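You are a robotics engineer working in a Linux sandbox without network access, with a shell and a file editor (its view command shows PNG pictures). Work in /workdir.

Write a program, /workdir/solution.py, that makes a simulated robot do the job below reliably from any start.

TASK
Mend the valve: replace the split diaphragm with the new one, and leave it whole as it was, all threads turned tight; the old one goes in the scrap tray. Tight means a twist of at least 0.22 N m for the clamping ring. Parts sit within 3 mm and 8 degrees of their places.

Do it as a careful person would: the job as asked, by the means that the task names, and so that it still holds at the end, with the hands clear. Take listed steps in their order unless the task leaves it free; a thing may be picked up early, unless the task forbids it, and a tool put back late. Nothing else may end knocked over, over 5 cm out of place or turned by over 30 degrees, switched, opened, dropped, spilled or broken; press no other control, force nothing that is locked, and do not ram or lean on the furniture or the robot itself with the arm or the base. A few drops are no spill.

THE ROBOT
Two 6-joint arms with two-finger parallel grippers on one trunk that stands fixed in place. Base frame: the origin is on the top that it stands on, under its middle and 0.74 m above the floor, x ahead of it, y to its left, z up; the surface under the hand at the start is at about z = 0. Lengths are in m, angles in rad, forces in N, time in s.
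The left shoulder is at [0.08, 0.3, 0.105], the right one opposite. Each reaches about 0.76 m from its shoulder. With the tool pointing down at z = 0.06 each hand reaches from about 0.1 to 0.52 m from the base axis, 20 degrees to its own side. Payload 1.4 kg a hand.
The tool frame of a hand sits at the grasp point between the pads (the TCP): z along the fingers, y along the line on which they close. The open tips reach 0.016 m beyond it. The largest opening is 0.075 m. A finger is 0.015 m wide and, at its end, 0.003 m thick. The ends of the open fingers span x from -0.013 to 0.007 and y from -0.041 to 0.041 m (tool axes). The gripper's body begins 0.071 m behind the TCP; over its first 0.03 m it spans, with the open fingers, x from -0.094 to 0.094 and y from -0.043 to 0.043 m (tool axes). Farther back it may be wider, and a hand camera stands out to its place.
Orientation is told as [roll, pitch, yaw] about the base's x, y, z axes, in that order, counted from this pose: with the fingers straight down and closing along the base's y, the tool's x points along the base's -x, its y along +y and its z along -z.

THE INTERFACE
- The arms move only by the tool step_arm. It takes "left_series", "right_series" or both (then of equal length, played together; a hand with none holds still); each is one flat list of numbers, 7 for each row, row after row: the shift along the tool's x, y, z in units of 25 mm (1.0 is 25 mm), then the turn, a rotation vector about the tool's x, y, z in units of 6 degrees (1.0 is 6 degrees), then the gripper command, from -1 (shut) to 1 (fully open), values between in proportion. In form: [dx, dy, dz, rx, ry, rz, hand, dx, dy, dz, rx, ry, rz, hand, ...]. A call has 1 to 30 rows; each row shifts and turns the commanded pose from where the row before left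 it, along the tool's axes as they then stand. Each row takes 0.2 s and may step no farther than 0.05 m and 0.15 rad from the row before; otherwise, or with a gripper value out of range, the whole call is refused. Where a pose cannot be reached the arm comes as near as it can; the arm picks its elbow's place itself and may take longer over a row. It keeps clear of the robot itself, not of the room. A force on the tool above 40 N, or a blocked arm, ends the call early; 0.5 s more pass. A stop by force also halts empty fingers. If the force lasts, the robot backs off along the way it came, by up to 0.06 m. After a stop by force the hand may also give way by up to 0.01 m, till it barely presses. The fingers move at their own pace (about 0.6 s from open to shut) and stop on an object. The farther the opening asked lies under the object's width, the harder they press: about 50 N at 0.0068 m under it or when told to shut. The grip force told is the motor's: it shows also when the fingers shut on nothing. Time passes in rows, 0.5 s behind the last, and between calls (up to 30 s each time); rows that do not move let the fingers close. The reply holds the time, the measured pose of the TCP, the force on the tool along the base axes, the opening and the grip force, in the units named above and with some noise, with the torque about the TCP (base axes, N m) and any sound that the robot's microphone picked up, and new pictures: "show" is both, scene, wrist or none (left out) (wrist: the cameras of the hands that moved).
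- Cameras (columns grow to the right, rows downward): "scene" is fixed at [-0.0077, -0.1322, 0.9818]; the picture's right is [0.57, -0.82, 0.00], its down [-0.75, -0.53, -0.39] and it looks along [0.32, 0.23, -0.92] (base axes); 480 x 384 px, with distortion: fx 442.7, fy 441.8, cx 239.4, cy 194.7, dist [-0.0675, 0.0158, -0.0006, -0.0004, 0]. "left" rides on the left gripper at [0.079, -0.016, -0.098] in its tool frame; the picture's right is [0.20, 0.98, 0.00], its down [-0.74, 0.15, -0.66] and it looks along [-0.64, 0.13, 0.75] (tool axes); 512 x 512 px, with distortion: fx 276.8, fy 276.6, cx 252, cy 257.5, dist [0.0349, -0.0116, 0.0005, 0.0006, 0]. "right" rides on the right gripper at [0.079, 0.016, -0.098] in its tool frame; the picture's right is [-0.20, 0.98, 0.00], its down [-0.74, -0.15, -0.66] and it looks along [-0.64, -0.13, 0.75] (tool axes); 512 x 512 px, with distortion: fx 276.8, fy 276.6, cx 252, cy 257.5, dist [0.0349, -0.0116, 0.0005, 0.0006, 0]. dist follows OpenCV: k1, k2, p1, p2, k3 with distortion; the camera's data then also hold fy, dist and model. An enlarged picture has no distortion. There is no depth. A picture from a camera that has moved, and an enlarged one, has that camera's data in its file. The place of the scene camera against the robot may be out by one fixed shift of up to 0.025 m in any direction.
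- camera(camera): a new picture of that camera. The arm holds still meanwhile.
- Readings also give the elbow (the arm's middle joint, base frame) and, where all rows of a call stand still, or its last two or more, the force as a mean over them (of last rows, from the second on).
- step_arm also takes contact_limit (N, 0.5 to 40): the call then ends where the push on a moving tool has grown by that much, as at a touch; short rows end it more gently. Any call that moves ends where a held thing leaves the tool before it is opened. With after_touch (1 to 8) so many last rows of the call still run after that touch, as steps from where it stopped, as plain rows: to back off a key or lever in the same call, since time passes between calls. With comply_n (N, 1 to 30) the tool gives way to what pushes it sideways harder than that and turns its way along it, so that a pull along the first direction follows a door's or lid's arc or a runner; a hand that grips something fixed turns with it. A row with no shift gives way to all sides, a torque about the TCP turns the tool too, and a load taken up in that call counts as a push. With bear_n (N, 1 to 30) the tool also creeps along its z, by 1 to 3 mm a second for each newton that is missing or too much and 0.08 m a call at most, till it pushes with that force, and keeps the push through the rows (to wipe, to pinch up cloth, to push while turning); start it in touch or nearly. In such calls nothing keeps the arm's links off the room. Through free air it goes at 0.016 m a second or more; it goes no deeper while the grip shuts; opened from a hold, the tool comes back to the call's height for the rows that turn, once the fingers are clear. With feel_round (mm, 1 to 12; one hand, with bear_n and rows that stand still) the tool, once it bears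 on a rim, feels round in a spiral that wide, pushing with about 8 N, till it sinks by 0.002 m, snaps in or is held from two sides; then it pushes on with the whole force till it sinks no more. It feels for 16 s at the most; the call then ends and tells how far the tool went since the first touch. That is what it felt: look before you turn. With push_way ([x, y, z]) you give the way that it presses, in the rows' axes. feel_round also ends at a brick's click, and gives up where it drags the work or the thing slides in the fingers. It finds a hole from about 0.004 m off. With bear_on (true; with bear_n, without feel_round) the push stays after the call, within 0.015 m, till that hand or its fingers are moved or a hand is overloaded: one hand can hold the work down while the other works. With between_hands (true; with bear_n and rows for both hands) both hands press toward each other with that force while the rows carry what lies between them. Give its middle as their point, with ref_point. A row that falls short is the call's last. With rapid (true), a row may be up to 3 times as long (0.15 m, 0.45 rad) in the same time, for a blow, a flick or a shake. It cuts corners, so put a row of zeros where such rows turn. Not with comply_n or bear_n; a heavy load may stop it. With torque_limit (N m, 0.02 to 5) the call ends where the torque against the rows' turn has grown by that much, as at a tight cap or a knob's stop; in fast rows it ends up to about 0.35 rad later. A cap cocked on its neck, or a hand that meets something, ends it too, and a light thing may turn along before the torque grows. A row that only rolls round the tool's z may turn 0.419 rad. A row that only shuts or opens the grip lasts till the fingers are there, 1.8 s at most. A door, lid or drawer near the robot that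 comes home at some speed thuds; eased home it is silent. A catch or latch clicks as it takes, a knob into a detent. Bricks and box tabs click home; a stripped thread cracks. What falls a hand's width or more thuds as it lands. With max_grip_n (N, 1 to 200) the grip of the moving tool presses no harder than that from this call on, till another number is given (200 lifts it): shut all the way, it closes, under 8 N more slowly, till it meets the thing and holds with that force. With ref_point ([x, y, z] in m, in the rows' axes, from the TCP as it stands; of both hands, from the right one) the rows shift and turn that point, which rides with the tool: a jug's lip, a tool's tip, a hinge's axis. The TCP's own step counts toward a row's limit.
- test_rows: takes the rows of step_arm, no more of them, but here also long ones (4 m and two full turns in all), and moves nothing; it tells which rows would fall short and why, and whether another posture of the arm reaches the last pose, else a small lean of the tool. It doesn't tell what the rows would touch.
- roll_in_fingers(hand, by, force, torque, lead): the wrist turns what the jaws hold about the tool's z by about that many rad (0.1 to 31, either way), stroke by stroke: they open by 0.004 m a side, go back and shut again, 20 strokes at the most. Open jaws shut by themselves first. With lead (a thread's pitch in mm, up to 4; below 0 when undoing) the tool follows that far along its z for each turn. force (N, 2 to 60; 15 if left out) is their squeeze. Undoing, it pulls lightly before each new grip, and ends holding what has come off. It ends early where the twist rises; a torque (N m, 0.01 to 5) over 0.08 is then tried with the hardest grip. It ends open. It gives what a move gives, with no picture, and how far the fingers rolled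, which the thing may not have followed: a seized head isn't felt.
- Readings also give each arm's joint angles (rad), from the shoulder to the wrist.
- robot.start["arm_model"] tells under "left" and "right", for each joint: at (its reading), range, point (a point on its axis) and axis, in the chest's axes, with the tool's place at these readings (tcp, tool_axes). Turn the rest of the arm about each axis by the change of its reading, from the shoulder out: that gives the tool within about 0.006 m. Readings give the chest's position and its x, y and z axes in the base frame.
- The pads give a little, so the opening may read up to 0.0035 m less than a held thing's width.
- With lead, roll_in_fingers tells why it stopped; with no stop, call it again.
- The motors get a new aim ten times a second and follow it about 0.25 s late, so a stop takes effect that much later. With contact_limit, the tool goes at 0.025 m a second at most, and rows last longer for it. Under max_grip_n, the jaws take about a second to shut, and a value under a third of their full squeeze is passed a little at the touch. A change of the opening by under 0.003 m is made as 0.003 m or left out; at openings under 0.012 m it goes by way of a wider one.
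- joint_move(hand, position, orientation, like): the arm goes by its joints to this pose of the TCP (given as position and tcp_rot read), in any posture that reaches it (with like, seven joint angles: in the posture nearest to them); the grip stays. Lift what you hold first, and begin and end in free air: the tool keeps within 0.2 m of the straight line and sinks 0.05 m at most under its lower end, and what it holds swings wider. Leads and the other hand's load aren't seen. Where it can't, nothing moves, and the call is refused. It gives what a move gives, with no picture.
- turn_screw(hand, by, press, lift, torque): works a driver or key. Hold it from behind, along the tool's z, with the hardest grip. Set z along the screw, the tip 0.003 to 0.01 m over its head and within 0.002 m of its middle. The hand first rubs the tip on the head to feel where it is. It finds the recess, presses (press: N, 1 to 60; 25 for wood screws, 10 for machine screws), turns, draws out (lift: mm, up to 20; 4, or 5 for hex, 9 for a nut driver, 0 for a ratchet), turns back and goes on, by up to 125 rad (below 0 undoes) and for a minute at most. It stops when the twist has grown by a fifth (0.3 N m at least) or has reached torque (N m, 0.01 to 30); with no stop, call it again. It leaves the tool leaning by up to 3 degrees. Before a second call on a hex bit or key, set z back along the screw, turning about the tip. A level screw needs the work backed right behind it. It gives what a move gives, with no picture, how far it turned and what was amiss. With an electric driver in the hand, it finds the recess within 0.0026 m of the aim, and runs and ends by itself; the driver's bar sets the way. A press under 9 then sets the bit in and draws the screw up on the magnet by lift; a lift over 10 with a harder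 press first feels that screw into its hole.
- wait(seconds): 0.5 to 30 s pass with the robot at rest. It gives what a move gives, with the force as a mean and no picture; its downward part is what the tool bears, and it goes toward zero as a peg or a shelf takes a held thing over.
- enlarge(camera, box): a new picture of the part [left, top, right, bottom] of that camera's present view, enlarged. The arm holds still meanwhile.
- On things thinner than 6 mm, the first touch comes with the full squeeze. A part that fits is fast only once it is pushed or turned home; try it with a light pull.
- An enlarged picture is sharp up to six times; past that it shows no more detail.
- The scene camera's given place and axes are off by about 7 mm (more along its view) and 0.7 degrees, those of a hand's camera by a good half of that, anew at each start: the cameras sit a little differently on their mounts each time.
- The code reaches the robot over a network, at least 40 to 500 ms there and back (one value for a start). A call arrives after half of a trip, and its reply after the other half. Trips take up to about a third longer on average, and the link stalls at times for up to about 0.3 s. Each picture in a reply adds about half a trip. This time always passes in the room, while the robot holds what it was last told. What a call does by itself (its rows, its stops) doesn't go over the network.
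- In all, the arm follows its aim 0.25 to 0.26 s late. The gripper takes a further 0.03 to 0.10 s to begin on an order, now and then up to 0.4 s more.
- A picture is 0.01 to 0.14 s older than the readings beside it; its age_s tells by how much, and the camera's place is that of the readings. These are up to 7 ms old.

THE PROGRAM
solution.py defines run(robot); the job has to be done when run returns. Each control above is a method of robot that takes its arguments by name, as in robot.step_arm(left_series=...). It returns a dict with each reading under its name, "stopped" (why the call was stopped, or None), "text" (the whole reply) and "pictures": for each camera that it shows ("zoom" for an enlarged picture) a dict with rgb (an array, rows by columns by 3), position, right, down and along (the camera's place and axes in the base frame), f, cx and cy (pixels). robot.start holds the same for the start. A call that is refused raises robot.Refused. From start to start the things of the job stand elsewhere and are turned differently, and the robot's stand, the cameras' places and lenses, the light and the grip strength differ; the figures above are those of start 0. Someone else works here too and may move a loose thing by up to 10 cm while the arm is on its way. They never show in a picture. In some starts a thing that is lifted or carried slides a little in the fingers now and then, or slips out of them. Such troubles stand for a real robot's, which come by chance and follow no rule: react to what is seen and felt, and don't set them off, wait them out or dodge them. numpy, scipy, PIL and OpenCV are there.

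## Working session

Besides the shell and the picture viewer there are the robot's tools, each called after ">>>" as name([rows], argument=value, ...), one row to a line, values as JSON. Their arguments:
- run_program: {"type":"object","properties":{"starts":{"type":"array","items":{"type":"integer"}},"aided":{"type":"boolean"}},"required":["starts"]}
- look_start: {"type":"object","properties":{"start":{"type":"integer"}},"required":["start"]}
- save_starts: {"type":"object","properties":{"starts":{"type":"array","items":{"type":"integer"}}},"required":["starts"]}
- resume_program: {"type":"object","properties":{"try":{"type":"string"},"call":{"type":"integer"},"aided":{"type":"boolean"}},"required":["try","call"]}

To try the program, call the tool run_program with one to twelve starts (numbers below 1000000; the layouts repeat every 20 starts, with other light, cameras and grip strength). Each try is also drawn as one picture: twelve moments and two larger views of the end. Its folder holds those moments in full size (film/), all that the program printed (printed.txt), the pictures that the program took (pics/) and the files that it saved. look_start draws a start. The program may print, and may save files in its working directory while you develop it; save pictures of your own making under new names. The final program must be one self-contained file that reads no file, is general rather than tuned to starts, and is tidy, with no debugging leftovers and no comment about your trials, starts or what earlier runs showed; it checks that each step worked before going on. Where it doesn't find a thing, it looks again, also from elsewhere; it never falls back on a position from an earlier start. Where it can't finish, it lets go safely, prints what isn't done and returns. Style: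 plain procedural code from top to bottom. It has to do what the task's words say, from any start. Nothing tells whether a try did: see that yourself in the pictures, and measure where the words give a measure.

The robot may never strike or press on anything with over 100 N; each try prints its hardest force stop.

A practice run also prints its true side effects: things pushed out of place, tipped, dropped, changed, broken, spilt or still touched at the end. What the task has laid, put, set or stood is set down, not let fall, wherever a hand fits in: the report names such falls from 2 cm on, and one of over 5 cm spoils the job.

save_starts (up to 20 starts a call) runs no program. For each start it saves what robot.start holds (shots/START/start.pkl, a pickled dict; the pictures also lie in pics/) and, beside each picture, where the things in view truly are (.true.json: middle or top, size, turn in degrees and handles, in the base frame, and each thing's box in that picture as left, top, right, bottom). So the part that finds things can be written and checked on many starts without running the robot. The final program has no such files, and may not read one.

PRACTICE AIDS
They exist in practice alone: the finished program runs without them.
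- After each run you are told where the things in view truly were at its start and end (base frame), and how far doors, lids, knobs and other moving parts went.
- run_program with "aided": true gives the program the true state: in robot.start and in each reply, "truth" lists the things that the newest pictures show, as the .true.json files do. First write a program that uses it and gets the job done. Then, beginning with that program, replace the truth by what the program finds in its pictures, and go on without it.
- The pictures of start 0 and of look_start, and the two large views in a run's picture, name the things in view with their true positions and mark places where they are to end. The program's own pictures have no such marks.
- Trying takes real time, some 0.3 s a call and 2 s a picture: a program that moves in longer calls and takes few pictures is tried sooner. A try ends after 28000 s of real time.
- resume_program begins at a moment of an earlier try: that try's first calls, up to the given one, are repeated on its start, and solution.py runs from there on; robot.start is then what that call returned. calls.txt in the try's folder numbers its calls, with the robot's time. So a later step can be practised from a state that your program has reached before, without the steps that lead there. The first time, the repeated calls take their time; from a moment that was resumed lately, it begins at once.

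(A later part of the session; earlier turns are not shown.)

```bash
cd /workdir && cat src/a_motion.py src/b_vision.py
```

```text
"""Mend the solenoid valve: take it apart, swap the diaphragm and put it together again.

The left hand does the work. Its camera measures the valve and each part by their outlines,
which also calibrates the arm. Lengths are in m, angles in rad; poses are 4 x 4 matrices.
"""
from contextlib import suppress
from types import SimpleNamespace

import cv2
import numpy as np
from numpy.linalg import inv, norm
from scipy.optimize import least_squares
from scipy.spatial.transform import Rotation

UP = np.array([0.0, 0.0, 1.0])
DOWN = np.diag([-1.0, 1.0, -1.0])                 # the tool's axes with the fingers straight down
PAD = np.array([0.001, 0.0, 0.007])               # the middle of the pads, in the tool frame
FULL_OPEN = 0.075
JOINTS = [0, 1, 3, 4, 5, 6]                       # the readings that belong to real joints
STIFFNESS = np.array([80, 80, 80, 10, 10, 10])    # N m per rad
FRICTION = np.array([7, 16, 16, 10, 10, 10]) / 1000   # how far a joint trails its aim, until measured
LEAST_STEP = np.array([3, 4, 4, 0, 0, 0]) / 1000      # the big joints stick in smaller steps


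class Mishap(Exception):
    """A step did not work, but may be tried again."""


class Trouble(Exception):
    """The job cannot go on."""


# ---------------------------------------------------------------- frames

def turn(vector):
    return cv2.Rodrigues(np.array(vector, float))[0]


def frame(R=np.eye(3), point=(0, 0, 0)):
    T = np.eye(4)
    T[:3, :3], T[:3, 3] = R, point
    return T


def shift(x=0.0, y=0.0, z=0.0):
    return frame(point=(x, y, z))


def spin(angle):
    return frame(turn([0, 0, angle]))


def turn_about(point, vector):
    R = turn(vector)
    return frame(R, point - R @ point)


def apply(T, points):
    return np.asarray(points, float) @ T[:3, :3].T + T[:3, 3]


def rotation_vector(R):
    return Rotation.from_matrix(R).as_rotvec()


def nearest_rotation(axes):
    U, _, Vt = np.linalg.svd(np.transpose(axes))
    return U @ Vt


def difference(A, B):
    """Shift and turn, along the base axes, that take pose A to pose B."""
    return np.r_[B[:3, 3] - A[:3, 3], rotation_vector(B[:3, :3] @ A[:3, :3].T)]


def wrap(angle):
    return (angle + np.pi) % (2 * np.pi) - np.pi


def yaw_of(T):
    return np.arctan2(-T[0, 1], T[1, 1])


def tilt_of(T):
    return np.arccos(np.clip(T[2, 2], -1, 1))


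def hand_pose(point, yaw, lean, roll=0.0):
    """Tool pose with the pads at the point and the fingers down; the lean tips them forward."""
    return frame(turn(yaw * UP) @ turn([0, -lean, 0]) @ turn(roll * UP) @ DOWN, point) @ shift(*-PAD)


# ---------------------------------------------------------------- the arm's kinematics

def new_arm(robot, hand):
    model, chest = robot.start["arm_model"][hand], np.array(robot.start["chest position"])
    axes = np.array(model["axis"])[JOINTS]
    arm = SimpleNamespace(
        robot=robot, hand=hand, home=np.array(model["at"])[JOINTS], range=np.array(model["range"])[JOINTS],
        points=np.array(model["point"])[JOINTS] + chest, axes=axes / norm(axes, axis=1)[:, None],
        tool=frame(nearest_rotation(model["tool_axes"]), np.array(model["tcp"]) + chest),
        bias=np.zeros(6), lag=np.array([-FRICTION, FRICTION]), opening=FULL_OPEN, tip=PAD, heard="")
    take_readings(arm, robot.start)
    arm.aim = arm.q.copy()
    return arm


def forward(arm, q):
    """The tool's pose at these joint angles, and its Jacobian."""
    T, axes, points = np.eye(4), [], []
    for axis, point, angle in zip(arm.axes, arm.points, q - arm.home):
        axes.append(T[:3, :3] @ axis)
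        points.append(apply(T, point))
        T = T @ turn_about(point, axis * angle)
    T = T @ arm.tool
    return T, np.vstack([np.cross(axes, T[:3, 3] - points).T, np.transpose(axes)])


def inverse(arm, T, q):
    """Joint angles near q for the pose T, or None."""
    for _ in range(40):
        now, J = forward(arm, q)
        error = difference(now, T)
        if np.abs(error).max() < 1e-6:
            return q
        step = np.linalg.solve(J.T @ J + 1e-6 * np.eye(6), J.T @ error)
        q = q + step * min(1, 0.3 / np.abs(step).max())
    return None


def take_readings(arm, reply):
    hand = arm.hand
    R = Rotation.from_euler("xyz", reply[hand + "_tcp_rot"]).as_matrix() @ DOWN
    rough = np.array(reply[hand + "_joint angles"])[JOINTS]
    fine = inverse(arm, frame(R, reply[hand + "_position"]), rough)
    arm.q = rough if fine is None else fine
    arm.width = reply[hand + "_width"]
    arm.reply = reply


def tool_pose(arm):
    """Where the tool truly is: the joints' readings are off by their bias."""
    return forward(arm, arm.q + arm.bias)[0]


def polar(arm, point):
    """Distance, bearing and height of a point, seen from the arm's first joint."""
    x, y = np.asarray(point)[:2] - arm.points[0, :2]
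    return np.array([np.hypot(x, y), np.arctan2(y, x), point[2]])


def from_polar(arm, distance, bearing, height):
    return np.r_[arm.points[0, :2] + distance * np.array([np.cos(bearing), np.sin(bearing)]), height]


def bearing_of(arm, T):
    return polar(arm, T[:3, 3])[1]


def joints_for(arm, T, margin=0.0):
    """Joint readings at which the tool truly stands at T, or None where it is out of reach."""
    q = inverse(arm, T, np.r_[bearing_of(arm, T) * arm.axes[0, 2], arm.home[1:]])
    if q is None or (q - arm.bias < arm.range[:, 0] + margin).any() or (q - arm.bias > arm.range[:, 1] - margin).any():
        return None
    return q - arm.bias


def hand_points(width):
    """Points on the outside of the fingertips (8), the fingers, the gripper's body, the camera and the wrist, in the tool frame."""
    sections = [(-0.012, 0.003, 0.016), (-0.018, 0.006, 0.0), (-0.025, 0.008, -0.014), (-0.038, 0.016, -0.032),
                (-0.052, 0.023, -0.051), (-0.07, 0.04, -0.075)]
    fingers = [[x, side * (width / 2 + y), z] for back, y, z in sections for x in np.linspace(back, 0.007, 4) for side in (1, -1)]
    body = [[x, y, -0.06] for x in np.linspace(-0.1, -0.03, 4) for y in np.linspace(-0.04, 0.04, 4)]
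    camera = [[x, y, z] for x, z in [(0.066, -0.11), (0.094, -0.085), (0.116, -0.111), (0.088, -0.136)] for y in (-0.04, -0.018, 0.004)]
    wrist = [[x, 0, z] for x in (-0.035, 0.035) for z in (-0.14, -0.18, -0.22)]
    return np.array(fingers + body + camera + wrist)


def within_reach(arm, *poses, margin=0.04):
    """Whether the arm reaches all the poses, with the hand clear of its own foot and shoulder."""
    for T in poses:
        points = apply(T, hand_points(0.06))
        crowded = norm(points[:, :2] - arm.points[0, :2], axis=1) < np.interp(points[:, 2], [0.06, 0.08, 0.165, 0.235], [0.095, 0.077, 0.077, 0])
        if crowded.any() or polar(arm, T[:3, 3])[0] < 0.115 or joints_for(arm, T, margin) is None:
            return False
    return True


# ---------------------------------------------------------------- moving

def play(arm, aims, rest=3, **options):
    """Send joint aims as rows, and then as many rows that stand still."""
    poses = [forward(arm, arm.aim)[0]]
    for q in aims:
        q = np.clip(q, arm.range[:, 0] + 0.003, arm.range[:, 1] - 0.003)
        step = difference(poses[-1], forward(arm, q)[0])
        count = 1 + int(max(norm(step[:3]) / 0.04, norm(step[3:]) / 0.14))
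        poses += [forward(arm, between)[0] for between in np.linspace(arm.aim, q, count + 1)[1:]]
        arm.aim = q
    poses += [poses[-1]] * rest
    steps = [inv(before) @ after for before, after in zip(poses, poses[1:])]
    rows = [np.r_[step[:3, 3] / 0.025, rotation_vector(step[:3, :3]) / np.radians(6), 2 * arm.opening / FULL_OPEN - 1]
            for step in steps]
    for first in range(0, len(rows), 30):
        series = {arm.hand + "_series": np.concatenate(rows[first:first + 30]).tolist()}
        try:
            take_readings(arm, arm.robot.step_arm(**series, **options))
            reason = arm.reply["stopped"] or ("out of reach" in arm.reply["text"] and "the arm fell short")
            arm.heard += str(arm.reply.get("heard", ""))
        except arm.robot.Refused as refusal:
            reason = str(refusal)
        if reason:
            aim_where_it_is(arm)
            raise Mishap(reason)


def aim_where_it_is(arm):
    """Give the arm an absolute aim, since a stop leaves its aim unknown."""
    T = forward(arm, arm.q)[0]
    arm.aim = arm.q.copy()
    take_readings(arm, arm.robot.joint_move(
        hand=arm.hand, position=T[:3, 3].tolist(), like=arm.reply[arm.hand + "_joint angles"],
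        orientation=Rotation.from_matrix(T[:3, :3] @ DOWN).as_euler("xyz").tolist()))


def goal_joints(arm, T):
    """Joint readings for T, in which the wrist makes up for steps too small for the big joints."""
    q = joints_for(arm, T)
    if q is None:
        raise Mishap("a pose is out of reach")
    q = np.where(np.abs(q - arm.q) < LEAST_STEP, arm.q, q)
    now, J = forward(arm, q + arm.bias)
    levers = J[:3, 3:5] + np.cross(J[3:, 3:5].T, now[:3, :3] @ arm.tip).T
    q[3:5] += np.linalg.solve(levers[:2], (apply(T, arm.tip) - apply(now, arm.tip))[:2])
    return q


def path_to(arm, T, speed):
    """Joint readings, row by row, on a way to T that is straight in distance, bearing and height."""
    goal = goal_joints(arm, T)
    start, end = (polar(arm, forward(arm, q + arm.bias)[0][:3, 3]) for q in (arm.q, goal))
    length = norm((end - start) * [1, max(start[0], end[0]), 1])
    count = 1 + int(max(length / speed, np.abs(goal - arm.q).max() / 0.9) / 0.2 * 1.5)
    path = [arm.q]
    for share in (1 - np.cos(np.pi * np.arange(1, count) / count)) / 2:
        q = arm.q + arm.bias + share * (goal - arm.q)
        straight = inverse(arm, frame(forward(arm, q)[0][:3, :3], from_polar(arm, *(start + share * (end - start)))), q)
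        path.append((q if straight is None else straight) - arm.bias)
    return np.array(path + [goal])


def lead(arm, path):
    """Aims that run ahead of a path by the lag that each joint's friction causes."""
    ways = np.sign(np.diff(path, axis=0)) * (np.ptp(path, axis=0) > 0.0006)
    idle = np.clip(arm.aim - arm.q, *(arm.lag.mean(0) + 0.7 * (arm.lag - arm.lag.mean(0))))
    return path[1:] + np.where(ways > 0, arm.lag[1], np.where(ways < 0, arm.lag[0], idle)), ways[-1]


def move(arm, T, speed=0.15, free=True, **options):
    """Go to T. In free air, the joints' lag at the end is noted for the next move."""
    aims, ways = lead(arm, path_to(arm, T, speed))
    play(arm, aims, **options)
    if free:
        lag = np.clip(arm.aim - arm.q, -0.05, 0.05)
        arm.lag += 0.7 * np.array([ways < 0, ways > 0]) * (lag - arm.lag)


def settle(arm, T, within=0.0005):
    """Bring the tip of the tool, or of what it holds, closely to where it is at T."""
    for _ in range(6):
        now = tool_pose(arm)
        off = apply(T, arm.tip) - apply(now, arm.tip)
        if norm(off[:2]) < within and abs(off[2]) < 0.002 and norm(difference(now, T)[3:]) < 0.02:
            break
        move(arm, T, speed=0.04)


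def descend(arm, T, beyond=0.0, step=0.006):
    """Lower the tool in short steps to T, or that far beyond, until something holds it up.

    Returns how far above T it came to rest.
    """
    goal = height = tool_pose(arm)[2, 3] - T[2, 3]
    while height > 0.002 - beyond and goal > -0.008 - beyond:
        goal -= np.clip(goal + beyond, 0.003, step)
        move(arm, shift(z=goal) @ T, speed=0.03, free=False)
        height = tool_pose(arm)[2, 3] - T[2, 3]
        if height - goal > 0.003 and arm.reply[arm.hand + "_mean force"][2] > 3.5:
            break
    return height


def bear(arm, force=0.0, twist=0.0):
    """Push straight down with that force and twist clockwise, however the joints give."""
    J, wrench = forward(arm, arm.q + arm.bias)[1], np.array([0, 0, -force, 0, 0, -twist])
    way = np.linalg.solve(J, np.sign(wrench) * [0, 0, 0.002, 0, 0, 0.03])
    aims, _ = lead(arm, np.array([arm.q, arm.q + way]))
    play(arm, np.linspace(arm.aim, aims[0] - way + J.T @ wrench / STIFFNESS, 4)[1:])


def relax(arm):
    """Stop pushing on whatever the tool touches."""
    play(arm, np.linspace(arm.aim, arm.q + arm.lag.mean(0), 3)[1:], rest=2)


def holds(arm):
    return arm.width > 0.006


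def set_fingers(arm, opening, force=200):
    arm.opening = min(opening, FULL_OPEN)
    play(arm, [], rest=4, max_grip_n=force)


# ---------------------------------------------------------------- outlines and solids
# An outline has a row for each edge point: the point, the edge's direction, the way to its inner
# side, two ways that both have to face the eye, the colour of its inner side and, for the flank
# of a cylinder, the radius. A solid is convex and has a row for each of its planes. A profile
# lists the radii and heights of the corners of a convex turned piece, from the bottom up.

DARK, BRASS, RED, BLUE, ANY = (-1 / 3,) * 3, (0.6, 0.4, -1), (1, -0.5, -0.5), (-0.8, -0.2, 1), (0, 0, 0)


def edge_rows(points, along, inward, facing, colour, radius=0.0):
    columns = [np.broadcast_to(column, points.shape) for column in (points, along, inward, facing[0], facing[-1], colour)]
    return np.column_stack(columns + [np.full(len(points), radius)])


def spokes(count):
    angles = np.arange(count) * 2 * np.pi / count
    return np.column_stack([np.cos(angles), np.sin(angles), np.zeros(count)])


def circle(radius, z, colour, *facing, inward=(-1, 0)):
    """A circle about the z axis. Its ways are given by their outward and upward parts."""
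    out = spokes(max(10, int(2 * np.pi * radius / 0.0014)))
    points, inward, *facing = (outward * out + upward * UP for outward, upward in [(radius, z), inward, *facing])
    return edge_rows(points, np.cross(UP, out), inward, facing, colour)


def segment(start, end, inward, colour, facing=(0, 0, 0), radius=0.0):
    way = np.subtract(end, start)
    points = np.linspace(start, end, max(2, int(norm(way) / 0.0016)))
    return edge_rows(points, way / norm(way), inward, [facing], colour, radius)


def flanks(radius, start, end, colour):
    """Both sides of a cylinder, as the eye sees them."""
    return np.vstack([segment(start, end, UP, colour, radius=sign * radius) for sign in (1, -1)])


def faces(profile):
    """The outward normals of a profile's faces, with its flat bottom and top."""
    ways = np.diff([(0, profile[0][1]), *profile, (0, profile[-1][1])], axis=0)
    return ways[:, ::-1] * [1, -1] / norm(ways, axis=1)[:, None]


def silhouette(profile, colour):
    """The edges at which a turned piece stands out against what is behind it."""
    normals, edges = faces(profile), []
    for (radius, z), lower, upper in zip(profile, normals, normals[1:]):
        edges += [circle(radius, z, colour, lower, -upper, inward=lower[::-1] * [1, -1]),
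                  circle(radius, z, colour, upper, -lower, inward=upper[::-1] * [-1, 1])]
    walls = [flanks(radius, (bottom + 0.001) * UP, (top - 0.001) * UP, colour)
             for (radius, bottom), (other, top) in zip(profile, profile[1:]) if radius == other and top - bottom > 0.004]
    return np.vstack(edges + walls)


def drum(profile):
    """A solid that lies just inside a turned piece."""
    return np.unique([[*(outward * out + upward * UP), 0.0003 - 0.98 * outward * radius - upward * z]
                      for (outward, upward), (radius, z) in zip(faces(profile), [profile[0], *profile]) for out in spokes(16)], axis=0)


def block(low, high):
    return np.vstack([np.column_stack([-np.eye(3), low]), np.column_stack([np.eye(3), np.negative(high)])])


def box_points(low, high, count):
    return np.stack(np.meshgrid(*np.linspace(low, high, count).T), -1).reshape(-1, 3)


def new_model(edges, solids, hull=None):
    return SimpleNamespace(edges=np.vstack(edges), solids=solids, hull=hull)


def turned_model(pieces, creases):
    """The model of a part that is made of turned pieces, each a profile with its colour, and has more edges on its faces."""
    hull = np.vstack([radius * spokes(24) + z * UP for profile, _ in pieces for radius, z in profile])
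    return new_model([silhouette(*piece) for piece in pieces] + creases, [drum(profile) for profile, _ in pieces], hull)


def placed_edges(edges, T):
    directions = edges[:, 3:15].reshape(-1, 4, 3) @ T[:3, :3].T
    return np.column_stack([apply(T, edges[:, :3]), directions.reshape(-1, 12), edges[:, 15:]])


def placed_solids(solids, T, margin=0.0):
    return [(planes - margin * norm(planes[:, :3], axis=1)[:, None] * [0, 0, 0, 1]) @ inv(T) for planes in solids]


def hidden(points, eye, solids):
    """Which points have one of the solids between them and the eye."""
    result = np.zeros(points.shape[:-1], bool)
    for planes in solids:
        here, there = points @ planes[:, :3].T + planes[:, 3], planes[:, :3] @ eye + planes[:, 3]
        crossing = here / (here - there + 1e-12)
        enters = np.where(here > 0, np.where(there > 0, 2, crossing), 0).max(-1)
        result |= enters < np.where(there > 0, crossing, 1).min(-1)
    return result


# ---------------------------------------------------------------- pictures

def camera_pose(picture):
    return frame(nearest_rotation([picture["right"], picture["down"], picture["along"]]), picture["position"])


def white_of(pixels):
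    """The colour of the grey top, taken from the brighter half of these pixels."""
    pixels = pixels.reshape(-1, 3).astype(np.float32) + 1
    pixels = pixels[pixels.sum(1) >= np.median(pixels.sum(1))]
    hues = pixels / pixels.sum(1, keepdims=True)
    off = np.abs(hues - np.median(hues, 0)).sum(1)
    return np.median(pixels[off <= np.median(off)], 0)


def new_view(picture, pose, white, solids=()):
    """A picture in which the top is white, with the camera's pose and the solids that block its sight."""
    return SimpleNamespace(image=picture["rgb"] / np.float32(white), lens=picture, pose=pose, screens=list(solids))


def project(view, points):
    X = apply(inv(view.pose), points)
    x, y = (X[..., k] / np.maximum(X[..., 2], 1e-3) for k in (0, 1))
    if "dist" in view.lens:
        k1, k2, p1, p2, k3 = view.lens["dist"]
        r2 = np.minimum(x * x + y * y, 2.5)
        k = 1 + k1 * r2 + k2 * r2 ** 2 + k3 * r2 ** 3
        x, y = x * k + 2 * p1 * x * y + p2 * (r2 + 2 * x * x), y * k + p1 * (r2 + 2 * y * y) + 2 * p2 * x * y
    return np.stack([view.lens["f"] * x + view.lens["cx"], view.lens.get("fy", view.lens["f"]) * y + view.lens["cy"]], -1)


def in_picture(view, uv):
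    return ((uv > 3) & (uv < np.array(view.image.shape[1::-1]) - 4)).all(-1)


def pixels_per_metre(view, T):
    return view.lens["f"] / norm(T[:3, 3] - view.pose[:3, 3])


def sample(image, uv):
    grid = np.clip(uv, -10, 2000).reshape(len(uv), -1, 2).astype(np.float32)
    return cv2.remap(image, grid, None, cv2.INTER_LINEAR, borderMode=cv2.BORDER_REPLICATE).reshape(*uv.shape[:-1], 3)


def outline(view, model, T):
    """The edge points that the view shows of a model at T: points, pixels, inward normals, colours,
    and the share of the outline that they make up."""
    eye, edges = view.pose[:3, 3], placed_edges(model.edges, T)
    facing = (edges[:, 9:15].reshape(-1, 2, 3) * (eye - edges[:, None, :3])).sum(2).min(1) >= 0
    points, along, inward, _, colour, radius = np.split(edges[facing], [3, 6, 9, 15, 18], axis=1)
    across = np.cross(along, eye - points)
    distance = norm(across, axis=1, keepdims=True)
    sine = np.minimum(np.abs(radius) / distance, 1)
    out = (sine * np.cross(across, along) + np.sign(radius) * np.sqrt(1 - sine ** 2) * across) / distance
    points, inward = points + np.abs(radius) * out, np.where(radius != 0, -out, inward)
    exposed = ~hidden(points, eye, placed_solids(model.solids, T))
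    uv = project(view, points)
    seen = exposed & in_picture(view, uv) & ~hidden(points, eye, view.screens)
    normals = (project(view, points + 1e-4 * along) - uv)[:, ::-1] * [-1, 1]
    normals *= np.sign(((project(view, points + 1e-4 * inward) - uv) * normals).sum(1))[:, None]
    normals /= norm(normals, axis=1, keepdims=True) + 1e-12
    return points[seen], uv[seen], normals[seen], colour[seen], seen.sum() / exposed.sum()


def edge_strength(contrast, colour):
    """How much more of its colour an edge's inner side has than its outer side."""
    return np.where(np.abs(colour).sum(-1) > 0, (contrast * colour).sum(-1), norm(contrast, axis=-1) / 1.7)


def nearest_edges(view, uv, normals, colour, reach):
    """For each outline point, the distance along its normal to an edge in the picture, and a weight."""
    steps = np.arange(-reach - 3, reach + 3.01, 0.5)
    beside = np.arange(-2, 3)[:, None] * (normals[:, ::-1] * [-1, 1])[:, None, None]
    profiles = sample(view.image, uv[:, None, None] + steps[:, None, None] * normals[:, None, None] + beside).mean(2)
    kernel = np.arange(-6, 7) / 2 * np.exp(-np.arange(-6, 7) ** 2 / 8)
    slopes = np.lib.stride_tricks.sliding_window_view(profiles, 13, axis=1) @ (2 * kernel / np.abs(kernel).sum())
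    strength, steps = edge_strength(slopes, colour[:, None]), steps[7:-7]
    before, here, after = strength[:, :-2], strength[:, 1:-1], strength[:, 2:]
    peaks = np.where((here > before) & (here >= after) & (here > 0.02), here, 0)
    best = np.arange(len(uv)), (np.sqrt(peaks) * np.exp(-0.5 * (steps / (0.6 * reach)) ** 2)).argmax(1)
    between = 0.25 * (before - after) / np.minimum(before - 2 * here + after, -1e-9)
    return steps[best[1]] + np.clip(between[best], -0.25, 0.25), np.minimum(peaks[best] / 0.08, 1)


def fit(view, model, start, spread, reach):
    """Move a model from the start pose onto the picture's edges, from as far as the reach.

    The spread is the expected error along and about the model's axes. Returns the pose, the share
    of the outline that lies on edges, and how many more of its points do than do not.
    """
    def pose(x):
        return start @ frame(turn(x[3:]), x[:3])

    scale = pixels_per_metre(view, start)
    close = max(1.2, 0.0003 * scale)
    x, prior = np.zeros(6), np.diag(np.square(1.5 * close / np.array(spread)))
    for pixels in np.ceil(np.geomspace(max(3, reach * scale), max(3, 1.5 * close), 5)):
        points, uv, normals, colour, shown = outline(view, model, pose(x))
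        if shown < 0.25:
            return start, 0.0, -np.inf
        distances, weights = nearest_edges(view, uv, normals, colour, pixels)
        own = apply(inv(pose(x)), points)
        J = np.column_stack([((project(view, apply(pose(x + 1e-5 * e), own)) - uv) * normals).sum(1) / 1e-5
                             for e in np.eye(6)])
        step = np.zeros(6)
        for tolerance in np.geomspace(pixels, max(0.6 * close, pixels / 6), 6):
            trust = weights / (1 + ((distances - J @ step) / tolerance) ** 2) ** 2
            step = np.linalg.solve(J.T @ (J * trust[:, None]) + prior, J.T @ (trust * distances) - prior @ x)
        x = x + step
    on_edge = (np.abs(distances - J @ step) < close) & (weights > 0)
    return pose(x), on_edge.mean() * min(1, shown / 0.45), on_edge.sum() - (~on_edge).sum()


def level_grid(radius, step):
    ticks = np.arange(-int(radius / step), int(radius / step) + 1) * step
    return np.array([[x, y, 0] for x in ticks for y in ticks])


def locate(view, model, guesses, radius, spread, step=0.0015):
    """Search round each guess, level and within the radius, and fit the most promising poses."""
    blur = max(1, 0.5 * step * pixels_per_metre(view, guesses[len(guesses) // 2]))
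    image, offsets, found = cv2.GaussianBlur(view.image, (0, 0), blur), level_grid(radius, step), []
    for guess in guesses:
        points, _, normals, colour, shown = outline(view, model, guess)
        if shown > 0.25:
            uv, across = project(view, points + offsets[:, None]), 1.2 * blur * normals
            along = across[:, ::-1] * [-1, 1]
            strength = edge_strength(sample(image, uv + across) - sample(image, uv - across), colour)
            clutter = np.abs(edge_strength(sample(image, uv + along) - sample(image, uv - along), colour))
            scores = (np.tanh(strength / 0.1) - 0.7 * np.tanh(clutter / 0.1) - 0.1).sum(1)
            found.append((scores.max(), shift(*offsets[scores.argmax()]) @ guess))
    fits = [fit(view, model, T, spread, 1.5 * step) for _, T in sorted(found, key=lambda pair: -pair[0])[:6]]
    return max(fits, key=lambda result: result[2], default=(guesses[0], 0.0))[:2]
```

```bash
cd /workdir && cat src/c_models.py src/d_maps.py
```

```text
# ---------------------------------------------------------------- the shapes of the things

ABOVE, BELOW, BESIDE, BEVEL = (0, 1), (0, -1), (1, 0), (1, 1)     # the ways that a turned piece's faces look
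LUG = (-0.008, 0.018, 0.0085), (0.008, 0.026, 0.028)              # the coil's lug, from corner to corner


def finger_model(width):
    edges, solids = [], []
    for side in (1, -1):
        tip, knee, root = (np.array([x, side * (width / 2 + y), z]) for x, y, z in
                           [(0.006, 0.00298, 0.013), (0.00624, 0.00774, -0.01409), (0.00639, 0.02322, -0.051)])
        edges += [segment(a + 0.06 * (b - a), a + 0.88 * (b - a), [0, -side, 0], DARK) for a, b in [(tip, knee), (knee, root)]]
        edges.append(segment(tip - [0, side * 0.0023, 0], tip - [0, side * 0.0017, 0], -UP, DARK))
        common = [[1, 0, 0, -0.0065], [0, -side, 0, width / 2], [-1, 0, 0.75, -0.014], [0, 0, 1, -0.0135]]
        solids += [np.array(common + [[0, side, 0.176, -width / 2 - 0.0053], [0, 0, -1, -0.016]]),
                   np.array(common + [[0, side, 0.42, -width / 2 - 0.002], [0, 0, -1, -0.1], [0, 0, 1, 0.013]])]
    return new_model(edges, solids)


def body_model():
    """The valve's body on its base plate, with the ports along x. A label hides a long side's lower edge."""
    edges, solids = [], [drum([(0.021, 0.01), (0.021, 0.039)])]
    for side in (1, -1):
        edges += [segment([side * 0.085, -0.051, z], [side * 0.085, 0.051, z], [-side, 0, 0], DARK, [facing * side, 0, 0])
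                  for z, facing in [(0.005, 1), (PLATE_TOP, -1)]]
        edges += [segment([a, side * 0.0551, z], [b, side * 0.0551, z], [0, -side, 0], DARK, [0, facing * side, 0])
                  for a, b, z, facing in [(-0.081, -0.058, 0.005, 1), (0.058, 0.081, 0.005, 1), (-0.081, 0.081, PLATE_TOP, -1)]]
        edges.append(flanks(0.01032, [side * 0.052, 0, 0.0258], [side * 0.063, 0, 0.0258], BRASS))
        edges += [placed_edges(circle(0.00126, 0.0409, DARK, ABOVE), shift(side * 0.03855, y)) for y in (0.01704, -0.01704)]
        solids += placed_solids([drum([(0.0103, 0), (0.0103, 0.068)])], frame(turn([0, side * np.pi / 2, 0]), (0, 0, 0.0258)))
        solids += placed_solids([block([-0.0045, -0.022, 0], [0.0045, 0.022, 0.039])], shift(side * 0.0385))
    return new_model(edges, solids)


def cap_model():
    return turned_model([([(0.012, 0), (0.01275, 0.0007), (0.01275, 0.0127), (0.0114, 0.014)], RED)],
                        [circle(0.0063, 0, ANY, BELOW)])


def coil_model():
    """The coil has steel washers at both ends, its lug toward +y and its label toward -y."""
    winding = [(0.0184, 0.0018), (0.019, 0.0024), (0.019, 0.0342), (0.0184, 0.0348)]
    model = turned_model([([(0.017, 0), (0.017, 0.0366)], ANY), (winding, DARK)],
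                         [circle(0.017, 0.0017, DARK, BELOW, BESIDE, inward=ABOVE), circle(0.00845, 0.0009, DARK, BELOW),
                          circle(0.017, 0.0349, DARK, ABOVE, BESIDE, inward=BELOW), circle(0.00845, 0.0357, DARK, ABOVE)])
    model.solids = [drum(winding), block(*LUG)]
    model.hull = np.vstack([model.hull, box_points(*LUG, 2)])
    return model


def ring_model():
    return turned_model([([(0.0245, 0.0002), (0.0245, 0.0192), (0.0237, 0.02)], BRASS)],
                        [circle(0.022, 0, ANY, BELOW), circle(0.0089, 0.02, ANY, ABOVE), circle(0.0237, 0.02, ANY, ABOVE, BEVEL)])


def tube_model():
    flange, stem = [(0.01945, 0.0004), (0.01945, 0.0035)], [(0.008, 0.002), (0.008, 0.0472), (0.0068, 0.0484)]
    tip = [(0.005, 0.047), (0.005, 0.0568), (0.0038, 0.058)]
    return turned_model([(flange, ANY), (stem, ANY), (tip, ANY)],
                        [circle(0.008, 0, ANY, BELOW), circle(*flange[0], ANY, BELOW, BESIDE), circle(*flange[1], ANY, ABOVE, BESIDE),
                         circle(*stem[1], ANY, BESIDE, BEVEL), circle(*tip[1], ANY, BESIDE, BEVEL), circle(*tip[2], ANY, ABOVE, BEVEL)])


def diaphragm_model(colour):
    disc, washer = [(0.0165, 0.0003), (0.0165, 0.003), (0.0158, 0.0038)], [(0.009, 0.003), (0.009, 0.0049)]
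    stem = [(0.0056, 0.003), (0.0056, 0.0265), (0.0041, 0.028)]
    return turned_model([(disc, colour), (washer, ANY), (stem, ANY)],
                        [circle(*washer[1], ANY, ABOVE, BESIDE), circle(*stem[1], ANY, BESIDE, BEVEL), circle(*stem[2], ANY, ABOVE, BEVEL)])


def new_part(name, model, seat, width, grip, tilts=(0, np.pi / 2, np.pi)):
    """The seat is the height of its bottom in the valve, and the pads grip it that far above its bottom.

    The tilts are those at which it can rest: upright, lying and perhaps upside down.
    """
    return SimpleNamespace(name=name, model=model, seat=seat, width=width, grip=grip, tilts=tilts,
                           height=model.hull[:, 2].max(), pose=None, held=None, yaw=0.0, side=np.pi / 2)


PLATE_TOP, BODY_TOP, TRAY_FLOOR, TRAY_TOP, SCRAP_TOP = 0.0145, 0.048, 0.004, 0.012, 0.028
PLATE_SIZE, TRAY_SIZE, SCRAP_SIZE = np.array([[0.17, 0.11], [0.24, 0.21], [0.13, 0.11]])
BODY = body_model()


def turn_coil(view, model, T):
    """The coil's pose, turned about its axis until its bright label and its dark lug match the view.

    Also returns how clearly the label's bold line is the upper one: below zero, the coil is upside down.
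    """
    def lightness(points):
        points = apply(T, points)
        uv, solids = project(view, points), view.screens + placed_solids(model.solids[:1], T)
        seen = in_picture(view, uv) & ~hidden(points, view.pose[:3, 3], solids)
        return seen * np.clip((sample(view.image, uv).mean(2) - 0.42) / 0.15, -1, 1)

    ways, eye = spokes(180), apply(inv(T), view.pose[:3, 3])
    wall = lightness(0.019 * ways[:, None] + np.linspace(0.0108, 0.0258, 30)[:, None] * UP)
    wall[ways @ eye < 0.019 + 0.12 * norm(eye[:2])] = 0
    lug = lightness([apply(spin(np.arctan2(-x, y)), box_points(*LUG, 6)) for x, y, _ in ways])
    label = ways @ ways.T < -np.cos(1.05)
    scores = label @ wall.mean(1) - 20 * np.maximum(lug, 0).mean(1)
    x, y, _ = np.exp(4 * (scores - scores.max())) @ ways
    return T @ spin(np.arctan2(-x, y)), label[scores.argmax()] @ (wall[:, :15] - wall[:, 15:]).mean(1)


# ---------------------------------------------------------------- maps of the top

CELL = 0.0025
CELLS = np.stack(np.meshgrid(np.arange(0, 0.66, CELL), np.arange(-0.42, 0.7, CELL), [0.0], indexing="ij"), -1)[:, :, 0]


def top_view(view, height):
    """For each cell at that height: whether the view shows it, its brightness, warmth and redness."""
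    points, eye = CELLS + height * UP, view.pose[:3, 3]
    uv = project(view, points)
    seen = in_picture(view, uv) & (norm(points - eye, axis=2) < 2.2 * (eye[2] - height))
    seen[seen] = ~hidden(points[seen], eye, view.screens)
    r, g, b = cv2.split(sample(cv2.GaussianBlur(view.image, (0, 0), 1), uv))
    total = r + g + b + 0.05
    return seen, total / 3, (r - b) / total, (r - g) / total


def find_rectangle(evidence, size):
    """The pose of the rectangle that a map of +1 (yes), -1 (no) and 0 (not seen) bears out best, or None."""
    ticks = np.arange(-int(0.75 * size[0] / CELL), int(0.75 * size[0] / CELL) + 1) * CELL
    x, y = np.meshgrid(ticks, ticks, indexing="ij")
    best, least = None, 0.45
    for yaw in np.arange(0, np.pi, 0.05):
        c, s = np.cos(yaw), np.sin(yaw)
        inside = (np.abs(c * x + s * y) < size[0] / 2) & (np.abs(c * y - s * x) < size[1] / 2)
        scores = cv2.filter2D(np.float32(evidence), -1, np.float32(inside / inside.sum()), borderType=cv2.BORDER_CONSTANT)
        if scores.max() > least:
            best, least = shift(*CELLS.reshape(-1, 3)[scores.argmax()]) @ spin(yaw), scores.max()
    return best


def depth_inside(T, size, points):
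    """How far points lie inside a rectangle at T."""
    return (size / 2 - np.abs(apply(inv(T), points)[..., :2])).min(-1)


def standouts(view, near):
    """Places on the top, the nearer ones first, at which the view shows something with edges all round."""
    smooth = cv2.GaussianBlur(view.image, (0, 0), 1.2)
    slopes = np.array(np.gradient(smooth, axis=(0, 1)))
    slopes /= np.sqrt(np.square(slopes).sum((0, 3), keepdims=True) + 0.02 ** 2)
    xx, xy, yy = (cv2.GaussianBlur((slopes[i] * slopes[j]).sum(2), (0, 0), 13) for i, j in [(0, 0), (0, 1), (1, 1)])
    roundness = (xx + yy) / 2 - np.hypot((xx - yy) / 2, xy)
    seen = top_view(view, 0.012)[0]
    strength = seen * sample(cv2.merge([roundness] * 3), project(view, CELLS + 0.012 * UP))[..., 0]
    peaks = CELLS[(strength > 0.02) & (strength == cv2.dilate(strength, np.ones((13, 13))))]
    return peaks[norm(peaks - near, axis=1).argsort()][:12]


def spot_valve(view, spread):
    """The valve's pose, where the view shows a red cap over a dark base plate, or None."""
    seen, _, _, redness = top_view(view, 0.108)
    count, labels = cv2.connectedComponents(np.uint8(seen & (redness > 0.12)))
    blobs = [CELLS[labels == k] for k in range(1, count)]
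    found = [locate(view, BODY, [shift(*blob.mean(0)) @ spin(yaw) for yaw in np.arange(0, np.pi, 0.07)], 0.021, spread, 0.0035)
             for blob in blobs if 0.00025 < len(blob) * CELL ** 2 < 0.0015]
    T, share = max(found, key=lambda pair: pair[1], default=(None, 0))
    return T if share > 0.6 else None
```

```bash
cd /workdir && cat src/e_look.py
```

```text
# ---------------------------------------------------------------- looking

LEANS = (0.1, 0.2, 0.0, 0.3, 0.4, -0.1)
LOOK_HEIGHT = 0.15
SEEN = 0.5                                # the share of its outline that a part has to show
SEATED = [0.003] * 3 + [0.01] * 3         # how far off a part in the valve may be, along and about its axes
LOOSE = [0.004] * 3 + [0.04] * 3          # and one that is not
SURVEY = [(0.17, 0.7), (0.17, 0.05), (0.2, -0.6), (0.36, -1.0), (0.3, 0.4), (0.3, -0.3), (0.22, -1.15),
          (0.38, -0.7), (0.38, -1.25), (0.24, 1.1)]   # distance and bearing of places to look from


def new_job(robot):
    arm, picture = new_arm(robot, "left"), robot.start["pictures"]["left"]
    job = SimpleNamespace(
        arm=arm, lens=picture, white=white_of(picture["rgb"]), mount=inv(tool_pose(arm)) @ camera_pose(picture),
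        bias=np.zeros(6), valve=None, tray=None, scrap=None, held=None,
        warmth=np.zeros(CELLS.shape[:2]), redness=np.zeros(CELLS.shape[:2]),
        cap=new_part("cap", cap_model(), 0.097, 0.0251, 0.010),
        coil=new_part("coil", coil_model(), 0.059, 0.0374, 0.019),
        ring=new_part("ring", ring_model(), 0.039, 0.0490, 0.012),
        tube=new_part("core tube", tube_model(), 0.048, 0.0148, 0.037, (0, 1.82)),
        old=new_part("split diaphragm", diaphragm_model(ANY), 0.042, 0.0099, 0.019, (0, 2.0)),
        new=new_part("new diaphragm", diaphragm_model(BLUE), 0.042, 0.0099, 0.019, (0, 2.0)))
    job.stack = [job.old, job.tube, job.ring, job.coil, job.cap]
    job.parts = job.stack + [job.new]
    return job


def in_valve(job, part):
    return any(part is other for other in job.stack)


def seat_of(job, part):
    return job.valve @ shift(z=part.seat) @ spin(part.yaw)


def over_valve(job, T):
    return norm(T[:2, 3] - job.valve[:2, 3]) < 0.02


def upright(T):
    return tilt_of(T) < 0.6


def middle_of(part, T):
    return apply(T, part.height / 2 * UP)


def bottom_of(part, T):
    return apply(T, part.model.hull)[:, 2].min()


def top_of(part, T):
    return apply(T, part.model.hull)[:, 2].max()


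def resting(part, T, point):
    """The pose T, shifted so that the part's middle is over the point and its lowest spot as high as the point."""
    return shift(*(point - np.r_[middle_of(part, T)[:2], bottom_of(part, T)])) @ T


def loose_parts(job):
    return [part for part in job.parts if part.pose is not None and part is not job.held and not in_valve(job, part)]


def pose_of(job, part):
    """Where the part is believed to be, or None."""
    if part is job.held:
        return tool_pose(job.arm) @ part.held
    if in_valve(job, part) and job.valve is not None:
        return seat_of(job, part) @ shift(z=0.0 if part.pose is None else part.pose[2, 3] - part.seat)
    return part.pose


def screens(job, but):
    """The solids that may block the camera's sight."""
    solids = placed_solids(finger_model(job.arm.width).solids, tool_pose(job.arm), 0.001)
    if job.valve is not None and but is not BODY:
        solids += placed_solids(BODY.solids, job.valve)
    for part in job.parts:
        T = pose_of(job, part)
        if T is not None and part.model is not but:
            solids += placed_solids(part.model.solids, T, 0.003 if part is job.held else 0.0)
    return solids


def look(job, model=None, T=None, margin=0.008):
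    """A view through the hand's camera: the whole of it, or enlarged round a model at T."""
    arm = job.arm
    if T is None:
        reply = arm.robot.camera(camera=arm.hand)
    else:
        whole = new_view(job.lens, tool_pose(arm) @ job.mount, job.white)
        size = len(whole.image)
        uv = np.clip(project(whole, apply(T, model.edges[:, :3])), 0, size)
        half = np.clip(np.ptp(uv, axis=0).max() / 2 + margin * pixels_per_metre(whole, T), 50, size / 2)
        middle = np.clip((uv.min(0) + uv.max(0)) / 2, half, size - half)
        reply = arm.robot.enlarge(camera=arm.hand, box=[int(x) for x in (*(middle - half), *(middle + half))])
    picture = reply["pictures"][arm.hand if T is None else "zoom"]
    return new_view(picture, tool_pose(arm) @ job.mount, job.white, screens(job, model))


def hover(arm, point):
    """A pose within reach that has the pads at the point, or as near to it as may be."""
    distance, bearing, height = polar(arm, point)
    for back in np.arange(0, 0.4, 0.02) * np.sign(distance - 0.25):
        for lean in LEANS:
            T = hand_pose(from_polar(arm, distance - back, bearing, height), bearing, lean)
            if within_reach(arm, T):
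                return T
    raise Mishap("there is no place to look from")


def reachable(arm, T):
    """The pose T, leaned about the tool's tip as little as it takes to be within reach."""
    tip = apply(T, arm.tip)
    across = turn(polar(arm, tip)[1] * UP)[:, 1]
    for lean in (0, 0.05, -0.05, 0.1, -0.1, 0.2, -0.2, 0.3, -0.3):
        leaned = turn_about(tip, -lean * across) @ T
        if within_reach(arm, leaned, margin=0.01):
            return leaned
    raise Mishap("a pose is out of reach")


def calibrate_camera(job):
    """Find where the camera sits on the hand, by the outline of the fingers."""
    arm, fingers, spread = job.arm, finger_model(job.arm.width), [0.004] * 3 + [0.002] * 3
    for distance, bearing in SURVEY[:5]:
        move(arm, hover(arm, from_polar(arm, distance, bearing, LOOK_HEIGHT)))
        tool = tool_pose(arm)
        view = look(job, fingers, tool)
        view.screens = []
        T, share = locate(view, new_model([fingers.edges], []), [shift(z=z) @ tool for z in np.arange(-3, 4) * 0.003], 0.009, spread)
        if share > 0.85:
            job.mount = inv(T) @ view.pose
            return
    raise Trouble("the hand's camera does not show the fingers clearly")


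def measure_valve(job, radius=0.004):
    """Measure where the hand stands against the valve, and take the arm's bias from that."""
    arm = job.arm
    view = look(job, BODY, job.valve, 0.01 + radius)
    T, share, _ = fit(view, BODY, job.valve, [0.01] * 3 + [0.05] * 3, radius)
    if share < 0.75:
        guesses = [job.valve @ shift(z=z) @ spin(yaw) for z in (-0.01, 0, 0.01) for yaw in np.arange(-3, 4) * 0.04]
        T, share = locate(view, BODY, guesses, 0.025, [0.01] * 3 + [0.05] * 3, 0.003)
    camera = inv(T) @ view.pose
    q = inverse(arm, job.valve @ camera @ inv(job.mount), arm.q + arm.bias)
    if share < 0.65 or q is None:
        raise Mishap("the valve is not seen where it was")
    arm.bias = q - arm.q
    return arm.q.copy(), camera


def calibrate_arm(job, sightings):
    """Find the joints' bias, the camera's tilt and the valve's pose that explain the sightings best."""
    arm = job.arm

    def unpack(x):
        return x[:6], shift(*x[6:8]) @ spin(x[8]), turn_about(PAD, [*x[9:], 0]) @ job.mount

    def misfit(x):
        bias, valve, mount = unpack(x)
        errors = [difference(forward(arm, q + bias)[0], valve @ camera @ inv(mount)) / ([0.0005] * 3 + [0.003] * 3)
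                  for q, camera in sightings]
        return np.r_[np.concatenate(errors), bias / ([0.015] * 3 + [0.05] * 3), x[9:] / 0.005]

    start = np.r_[job.bias, job.valve[:2, 3], yaw_of(job.valve), 0, 0]
    job.bias, job.valve, mount = unpack(least_squares(misfit, start, x_scale=0.01, loss="soft_l1", f_scale=2).x)
    arm.bias = job.bias
    return mount


def find_valve(job):
    """Find the valve, and calibrate the arm by looking at it from several sides."""
    arm = job.arm
    scene = arm.robot.camera(camera="scene")["pictures"]["scene"]
    T = spot_valve(new_view(scene, camera_pose(scene), white_of(scene["rgb"])), [0.005, 0.005, 0.015, 0.01, 0.01, 0.05])
    places = [from_polar(arm, *place, LOOK_HEIGHT) for place in SURVEY]
    for _ in SURVEY:
        move(arm, hover(arm, places.pop(0) if T is None else apply(T, LOOK_HEIGHT * UP)))
        view, expected = look(job), T is not None
        T = spot_valve(view, [0.01, 0.01, 0.02, 0.08, 0.08, 0.05])
        if expected and T is not None:
            break
    else:
        raise Trouble("the valve was not found")
    band = np.abs(depth_inside(T, np.array([0.23, 0.17]), CELLS)) < 0.015
    job.white = job.white * white_of(200 * sample(view.image, project(view, apply(T, apply(inv(T), CELLS[band]) * [1, 1, 0]))[None])) / 200
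    job.valve = shift(*T[:2, 3]) @ spin(yaw_of(T))
    sightings = [(arm.q.copy(), inv(T) @ view.pose)]
    calibrate_arm(job, sightings)
    sightings = []
    for nearer, aside, roll, height in [(0, 0, 0, 0.15), (0, 0, 1, 0.14), (0, 0, -1, 0.14), (0.06, 0.06, 0, 0.17),
                                        (0.06, -0.06, 0, 0.17), (-0.03, 0, 0, 0.135)]:
        distance, bearing, _ = polar(arm, job.valve[:3, 3])
        T = hover(arm, from_polar(arm, distance - nearer, bearing + aside / distance, height))
        move(arm, reachable(arm, T @ turn_about(PAD, -roll * UP)))
        try:
            sightings.append(measure_valve(job))
            mount = calibrate_arm(job, sightings)
        except Mishap as mishap:
            print("calibrating:", mishap)
    if len(sightings) < 3:
        raise Trouble("the valve could not be measured")
    job.mount = mount


def map_top(job, view):
    """Note where the view shows the beige tray and the red scrap tray."""
    seen, brightness, warmth, redness = top_view(view, TRAY_FLOOR)
    job.warmth[seen] = np.where((brightness > 0.4) & (warmth < 0.14), np.clip((warmth - 0.03) / 0.02, -1, 1), -1)[seen]
    above, _, _, red_above = top_view(view, SCRAP_TOP)
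    job.redness[seen & above] = np.where(np.minimum(redness, red_above) > 0.11, 1, -1)[seen & above]


def survey(job):
    """Look over the top until the tray and the scrap tray are found."""
    arm = job.arm
    for count, place in enumerate(SURVEY):
        travel(job, hover(arm, from_polar(arm, *place, LOOK_HEIGHT)))
        view = look(job)
        map_top(job, view)
        if count >= 3:
            job.tray, job.scrap = find_rectangle(job.warmth, TRAY_SIZE), find_rectangle(job.redness, SCRAP_SIZE)
            if job.tray is not None and job.scrap is not None:
                return
    raise Trouble("the tray or the scrap tray was not found")


def platforms(job):
    """Pose, size, floor height and rim height of the valve's base plate and of the trays."""
    known = [(job.valve, PLATE_SIZE, PLATE_TOP, PLATE_TOP), (job.tray, TRAY_SIZE, TRAY_FLOOR, TRAY_TOP),
             (job.scrap, SCRAP_SIZE, TRAY_FLOOR, SCRAP_TOP)]
    return [platform for platform in known if platform[0] is not None]


def floor_at(job, point):
    return max([0.0] + [floor for T, size, floor, _ in platforms(job) if depth_inside(T, size, point) > 0])


def rest_poses(job, part, point):
    """The poses in which a part may have come to rest at the point."""
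    point = np.r_[point[:2], floor_at(job, point)]
    return [resting(part, spin(yaw) @ frame(turn([tilt, 0, 0])), point) for tilt in part.tilts
            for yaw in np.arange(24 if 0 < tilt < np.pi else 1) * np.pi / 12]


def oriented(job, part, view, T):
    """The pose T of a fitted outline, turned as the part is. Only the coil looks different from each side."""
    if part is not job.coil:
        return T
    T, upward = turn_coil(view, part.model, T)
    believed = np.sign(T[:3, 2] @ pose_of(job, part)[:3, 2])
    return T if in_valve(job, part) or upward + 2 * believed > 0 else T @ turn_about(part.height / 2 * UP, [0, np.pi, 0])


def measure_part(job, part):
    """Measure a part that rests about where it is believed to be."""
    guess = pose_of(job, part)
    if in_valve(job, part):
        guesses, radius, spread = [shift(z=z) @ seat_of(job, part) for z in (0, 0.003, 0.006, 0.009)], 0.004, SEATED
    else:
        guesses, radius, spread = [guess] + rest_poses(job, part, middle_of(part, guess)), 0.012, LOOSE
    view = look(job, part.model, guess, radius + 0.01)
    T, share = locate(view, part.model, guesses, radius, spread)
    if share < SEEN:
        raise Mishap("it is not seen where it was")
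    part.pose = oriented(job, part, view, T)
    return part.pose


def hunt(job, part):
    """Look for a part from several places round where it was last, or round the tray, and then everywhere."""
    arm, last = job.arm, job.tray[:3, 3] if part.pose is None else part.pose[:3, 3]
    distance, bearing, _ = polar(arm, last)
    job.stack = [other for other in job.stack if other is not part]
    nearby = [(max(0.1, distance - nearer), bearing + aside / distance)
              for nearer, aside in [(0.03, 0), (0.09, 0.08), (0.09, -0.08), (-0.05, 0.08), (-0.05, -0.08), (0.13, 0)]]
    for place in nearby + SURVEY:
        part.pose = None
        travel(job, hover(arm, from_polar(arm, *place, LOOK_HEIGHT)))
        view = look(job, part.model)
        found = [locate(view, part.model, rest_poses(job, part, spot), 0.015, LOOSE, 0.002) for spot in standouts(view, last)]
        for part.pose, share in sorted(found, key=lambda pair: -pair[1])[:2]:
            with suppress(Mishap):
                if share > 0.6:
                    return measure_part(job, part)
    part.pose = None
    raise Trouble(f"the {part.name} was not found")


def find(job, part):
    """Go over a part and measure it, and hunt for it where it is not where it was."""
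    arm = job.arm
    arm.opening = FULL_OPEN
    for _ in range(4):
        if pose_of(job, part) is not None:
            fitted = in_valve(job, part)
            travel(job, hover(arm, middle_of(part, pose_of(job, part)) + (part.height / 2 + (0.03 if fitted else 0.06)) * UP))
            if fitted:
                measure_valve(job)
            try:
                return measure_part(job, part)
            except Mishap as mishap:
                print(f"{part.name}: {mishap}")
        hunt(job, part)
    raise Trouble(f"the {part.name} could not be measured")


def measure_held(job):
    """Measure how the held part lies in the fingers, in which it may have slid."""
    arm, part = job.arm, job.held
    guess, tool = pose_of(job, part), tool_pose(arm)
    view = look(job, part.model, guess, 0.018)
    T, share = locate(view, part.model, [shift(z=z) @ guess for z in (0.003, 0, -0.003, -0.006)], 0.003, LOOSE)
    if share < 0.7:
        guesses = [shift(z=z) @ turn_about(apply(tool, PAD), swing * tool[:3, 1]) @ guess
                   for z in np.arange(-5, 3) * 0.003 for swing in np.arange(-3, 4) * 0.12]
        T, share = locate(view, part.model, guesses, 0.009, LOOSE)
    if share < SEEN or not holds(arm):
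        raise Mishap("it is not seen in the fingers")
    part.held = inv(tool) @ oriented(job, part, view, T)
    arm.tip = part.held[:3, 3]
```

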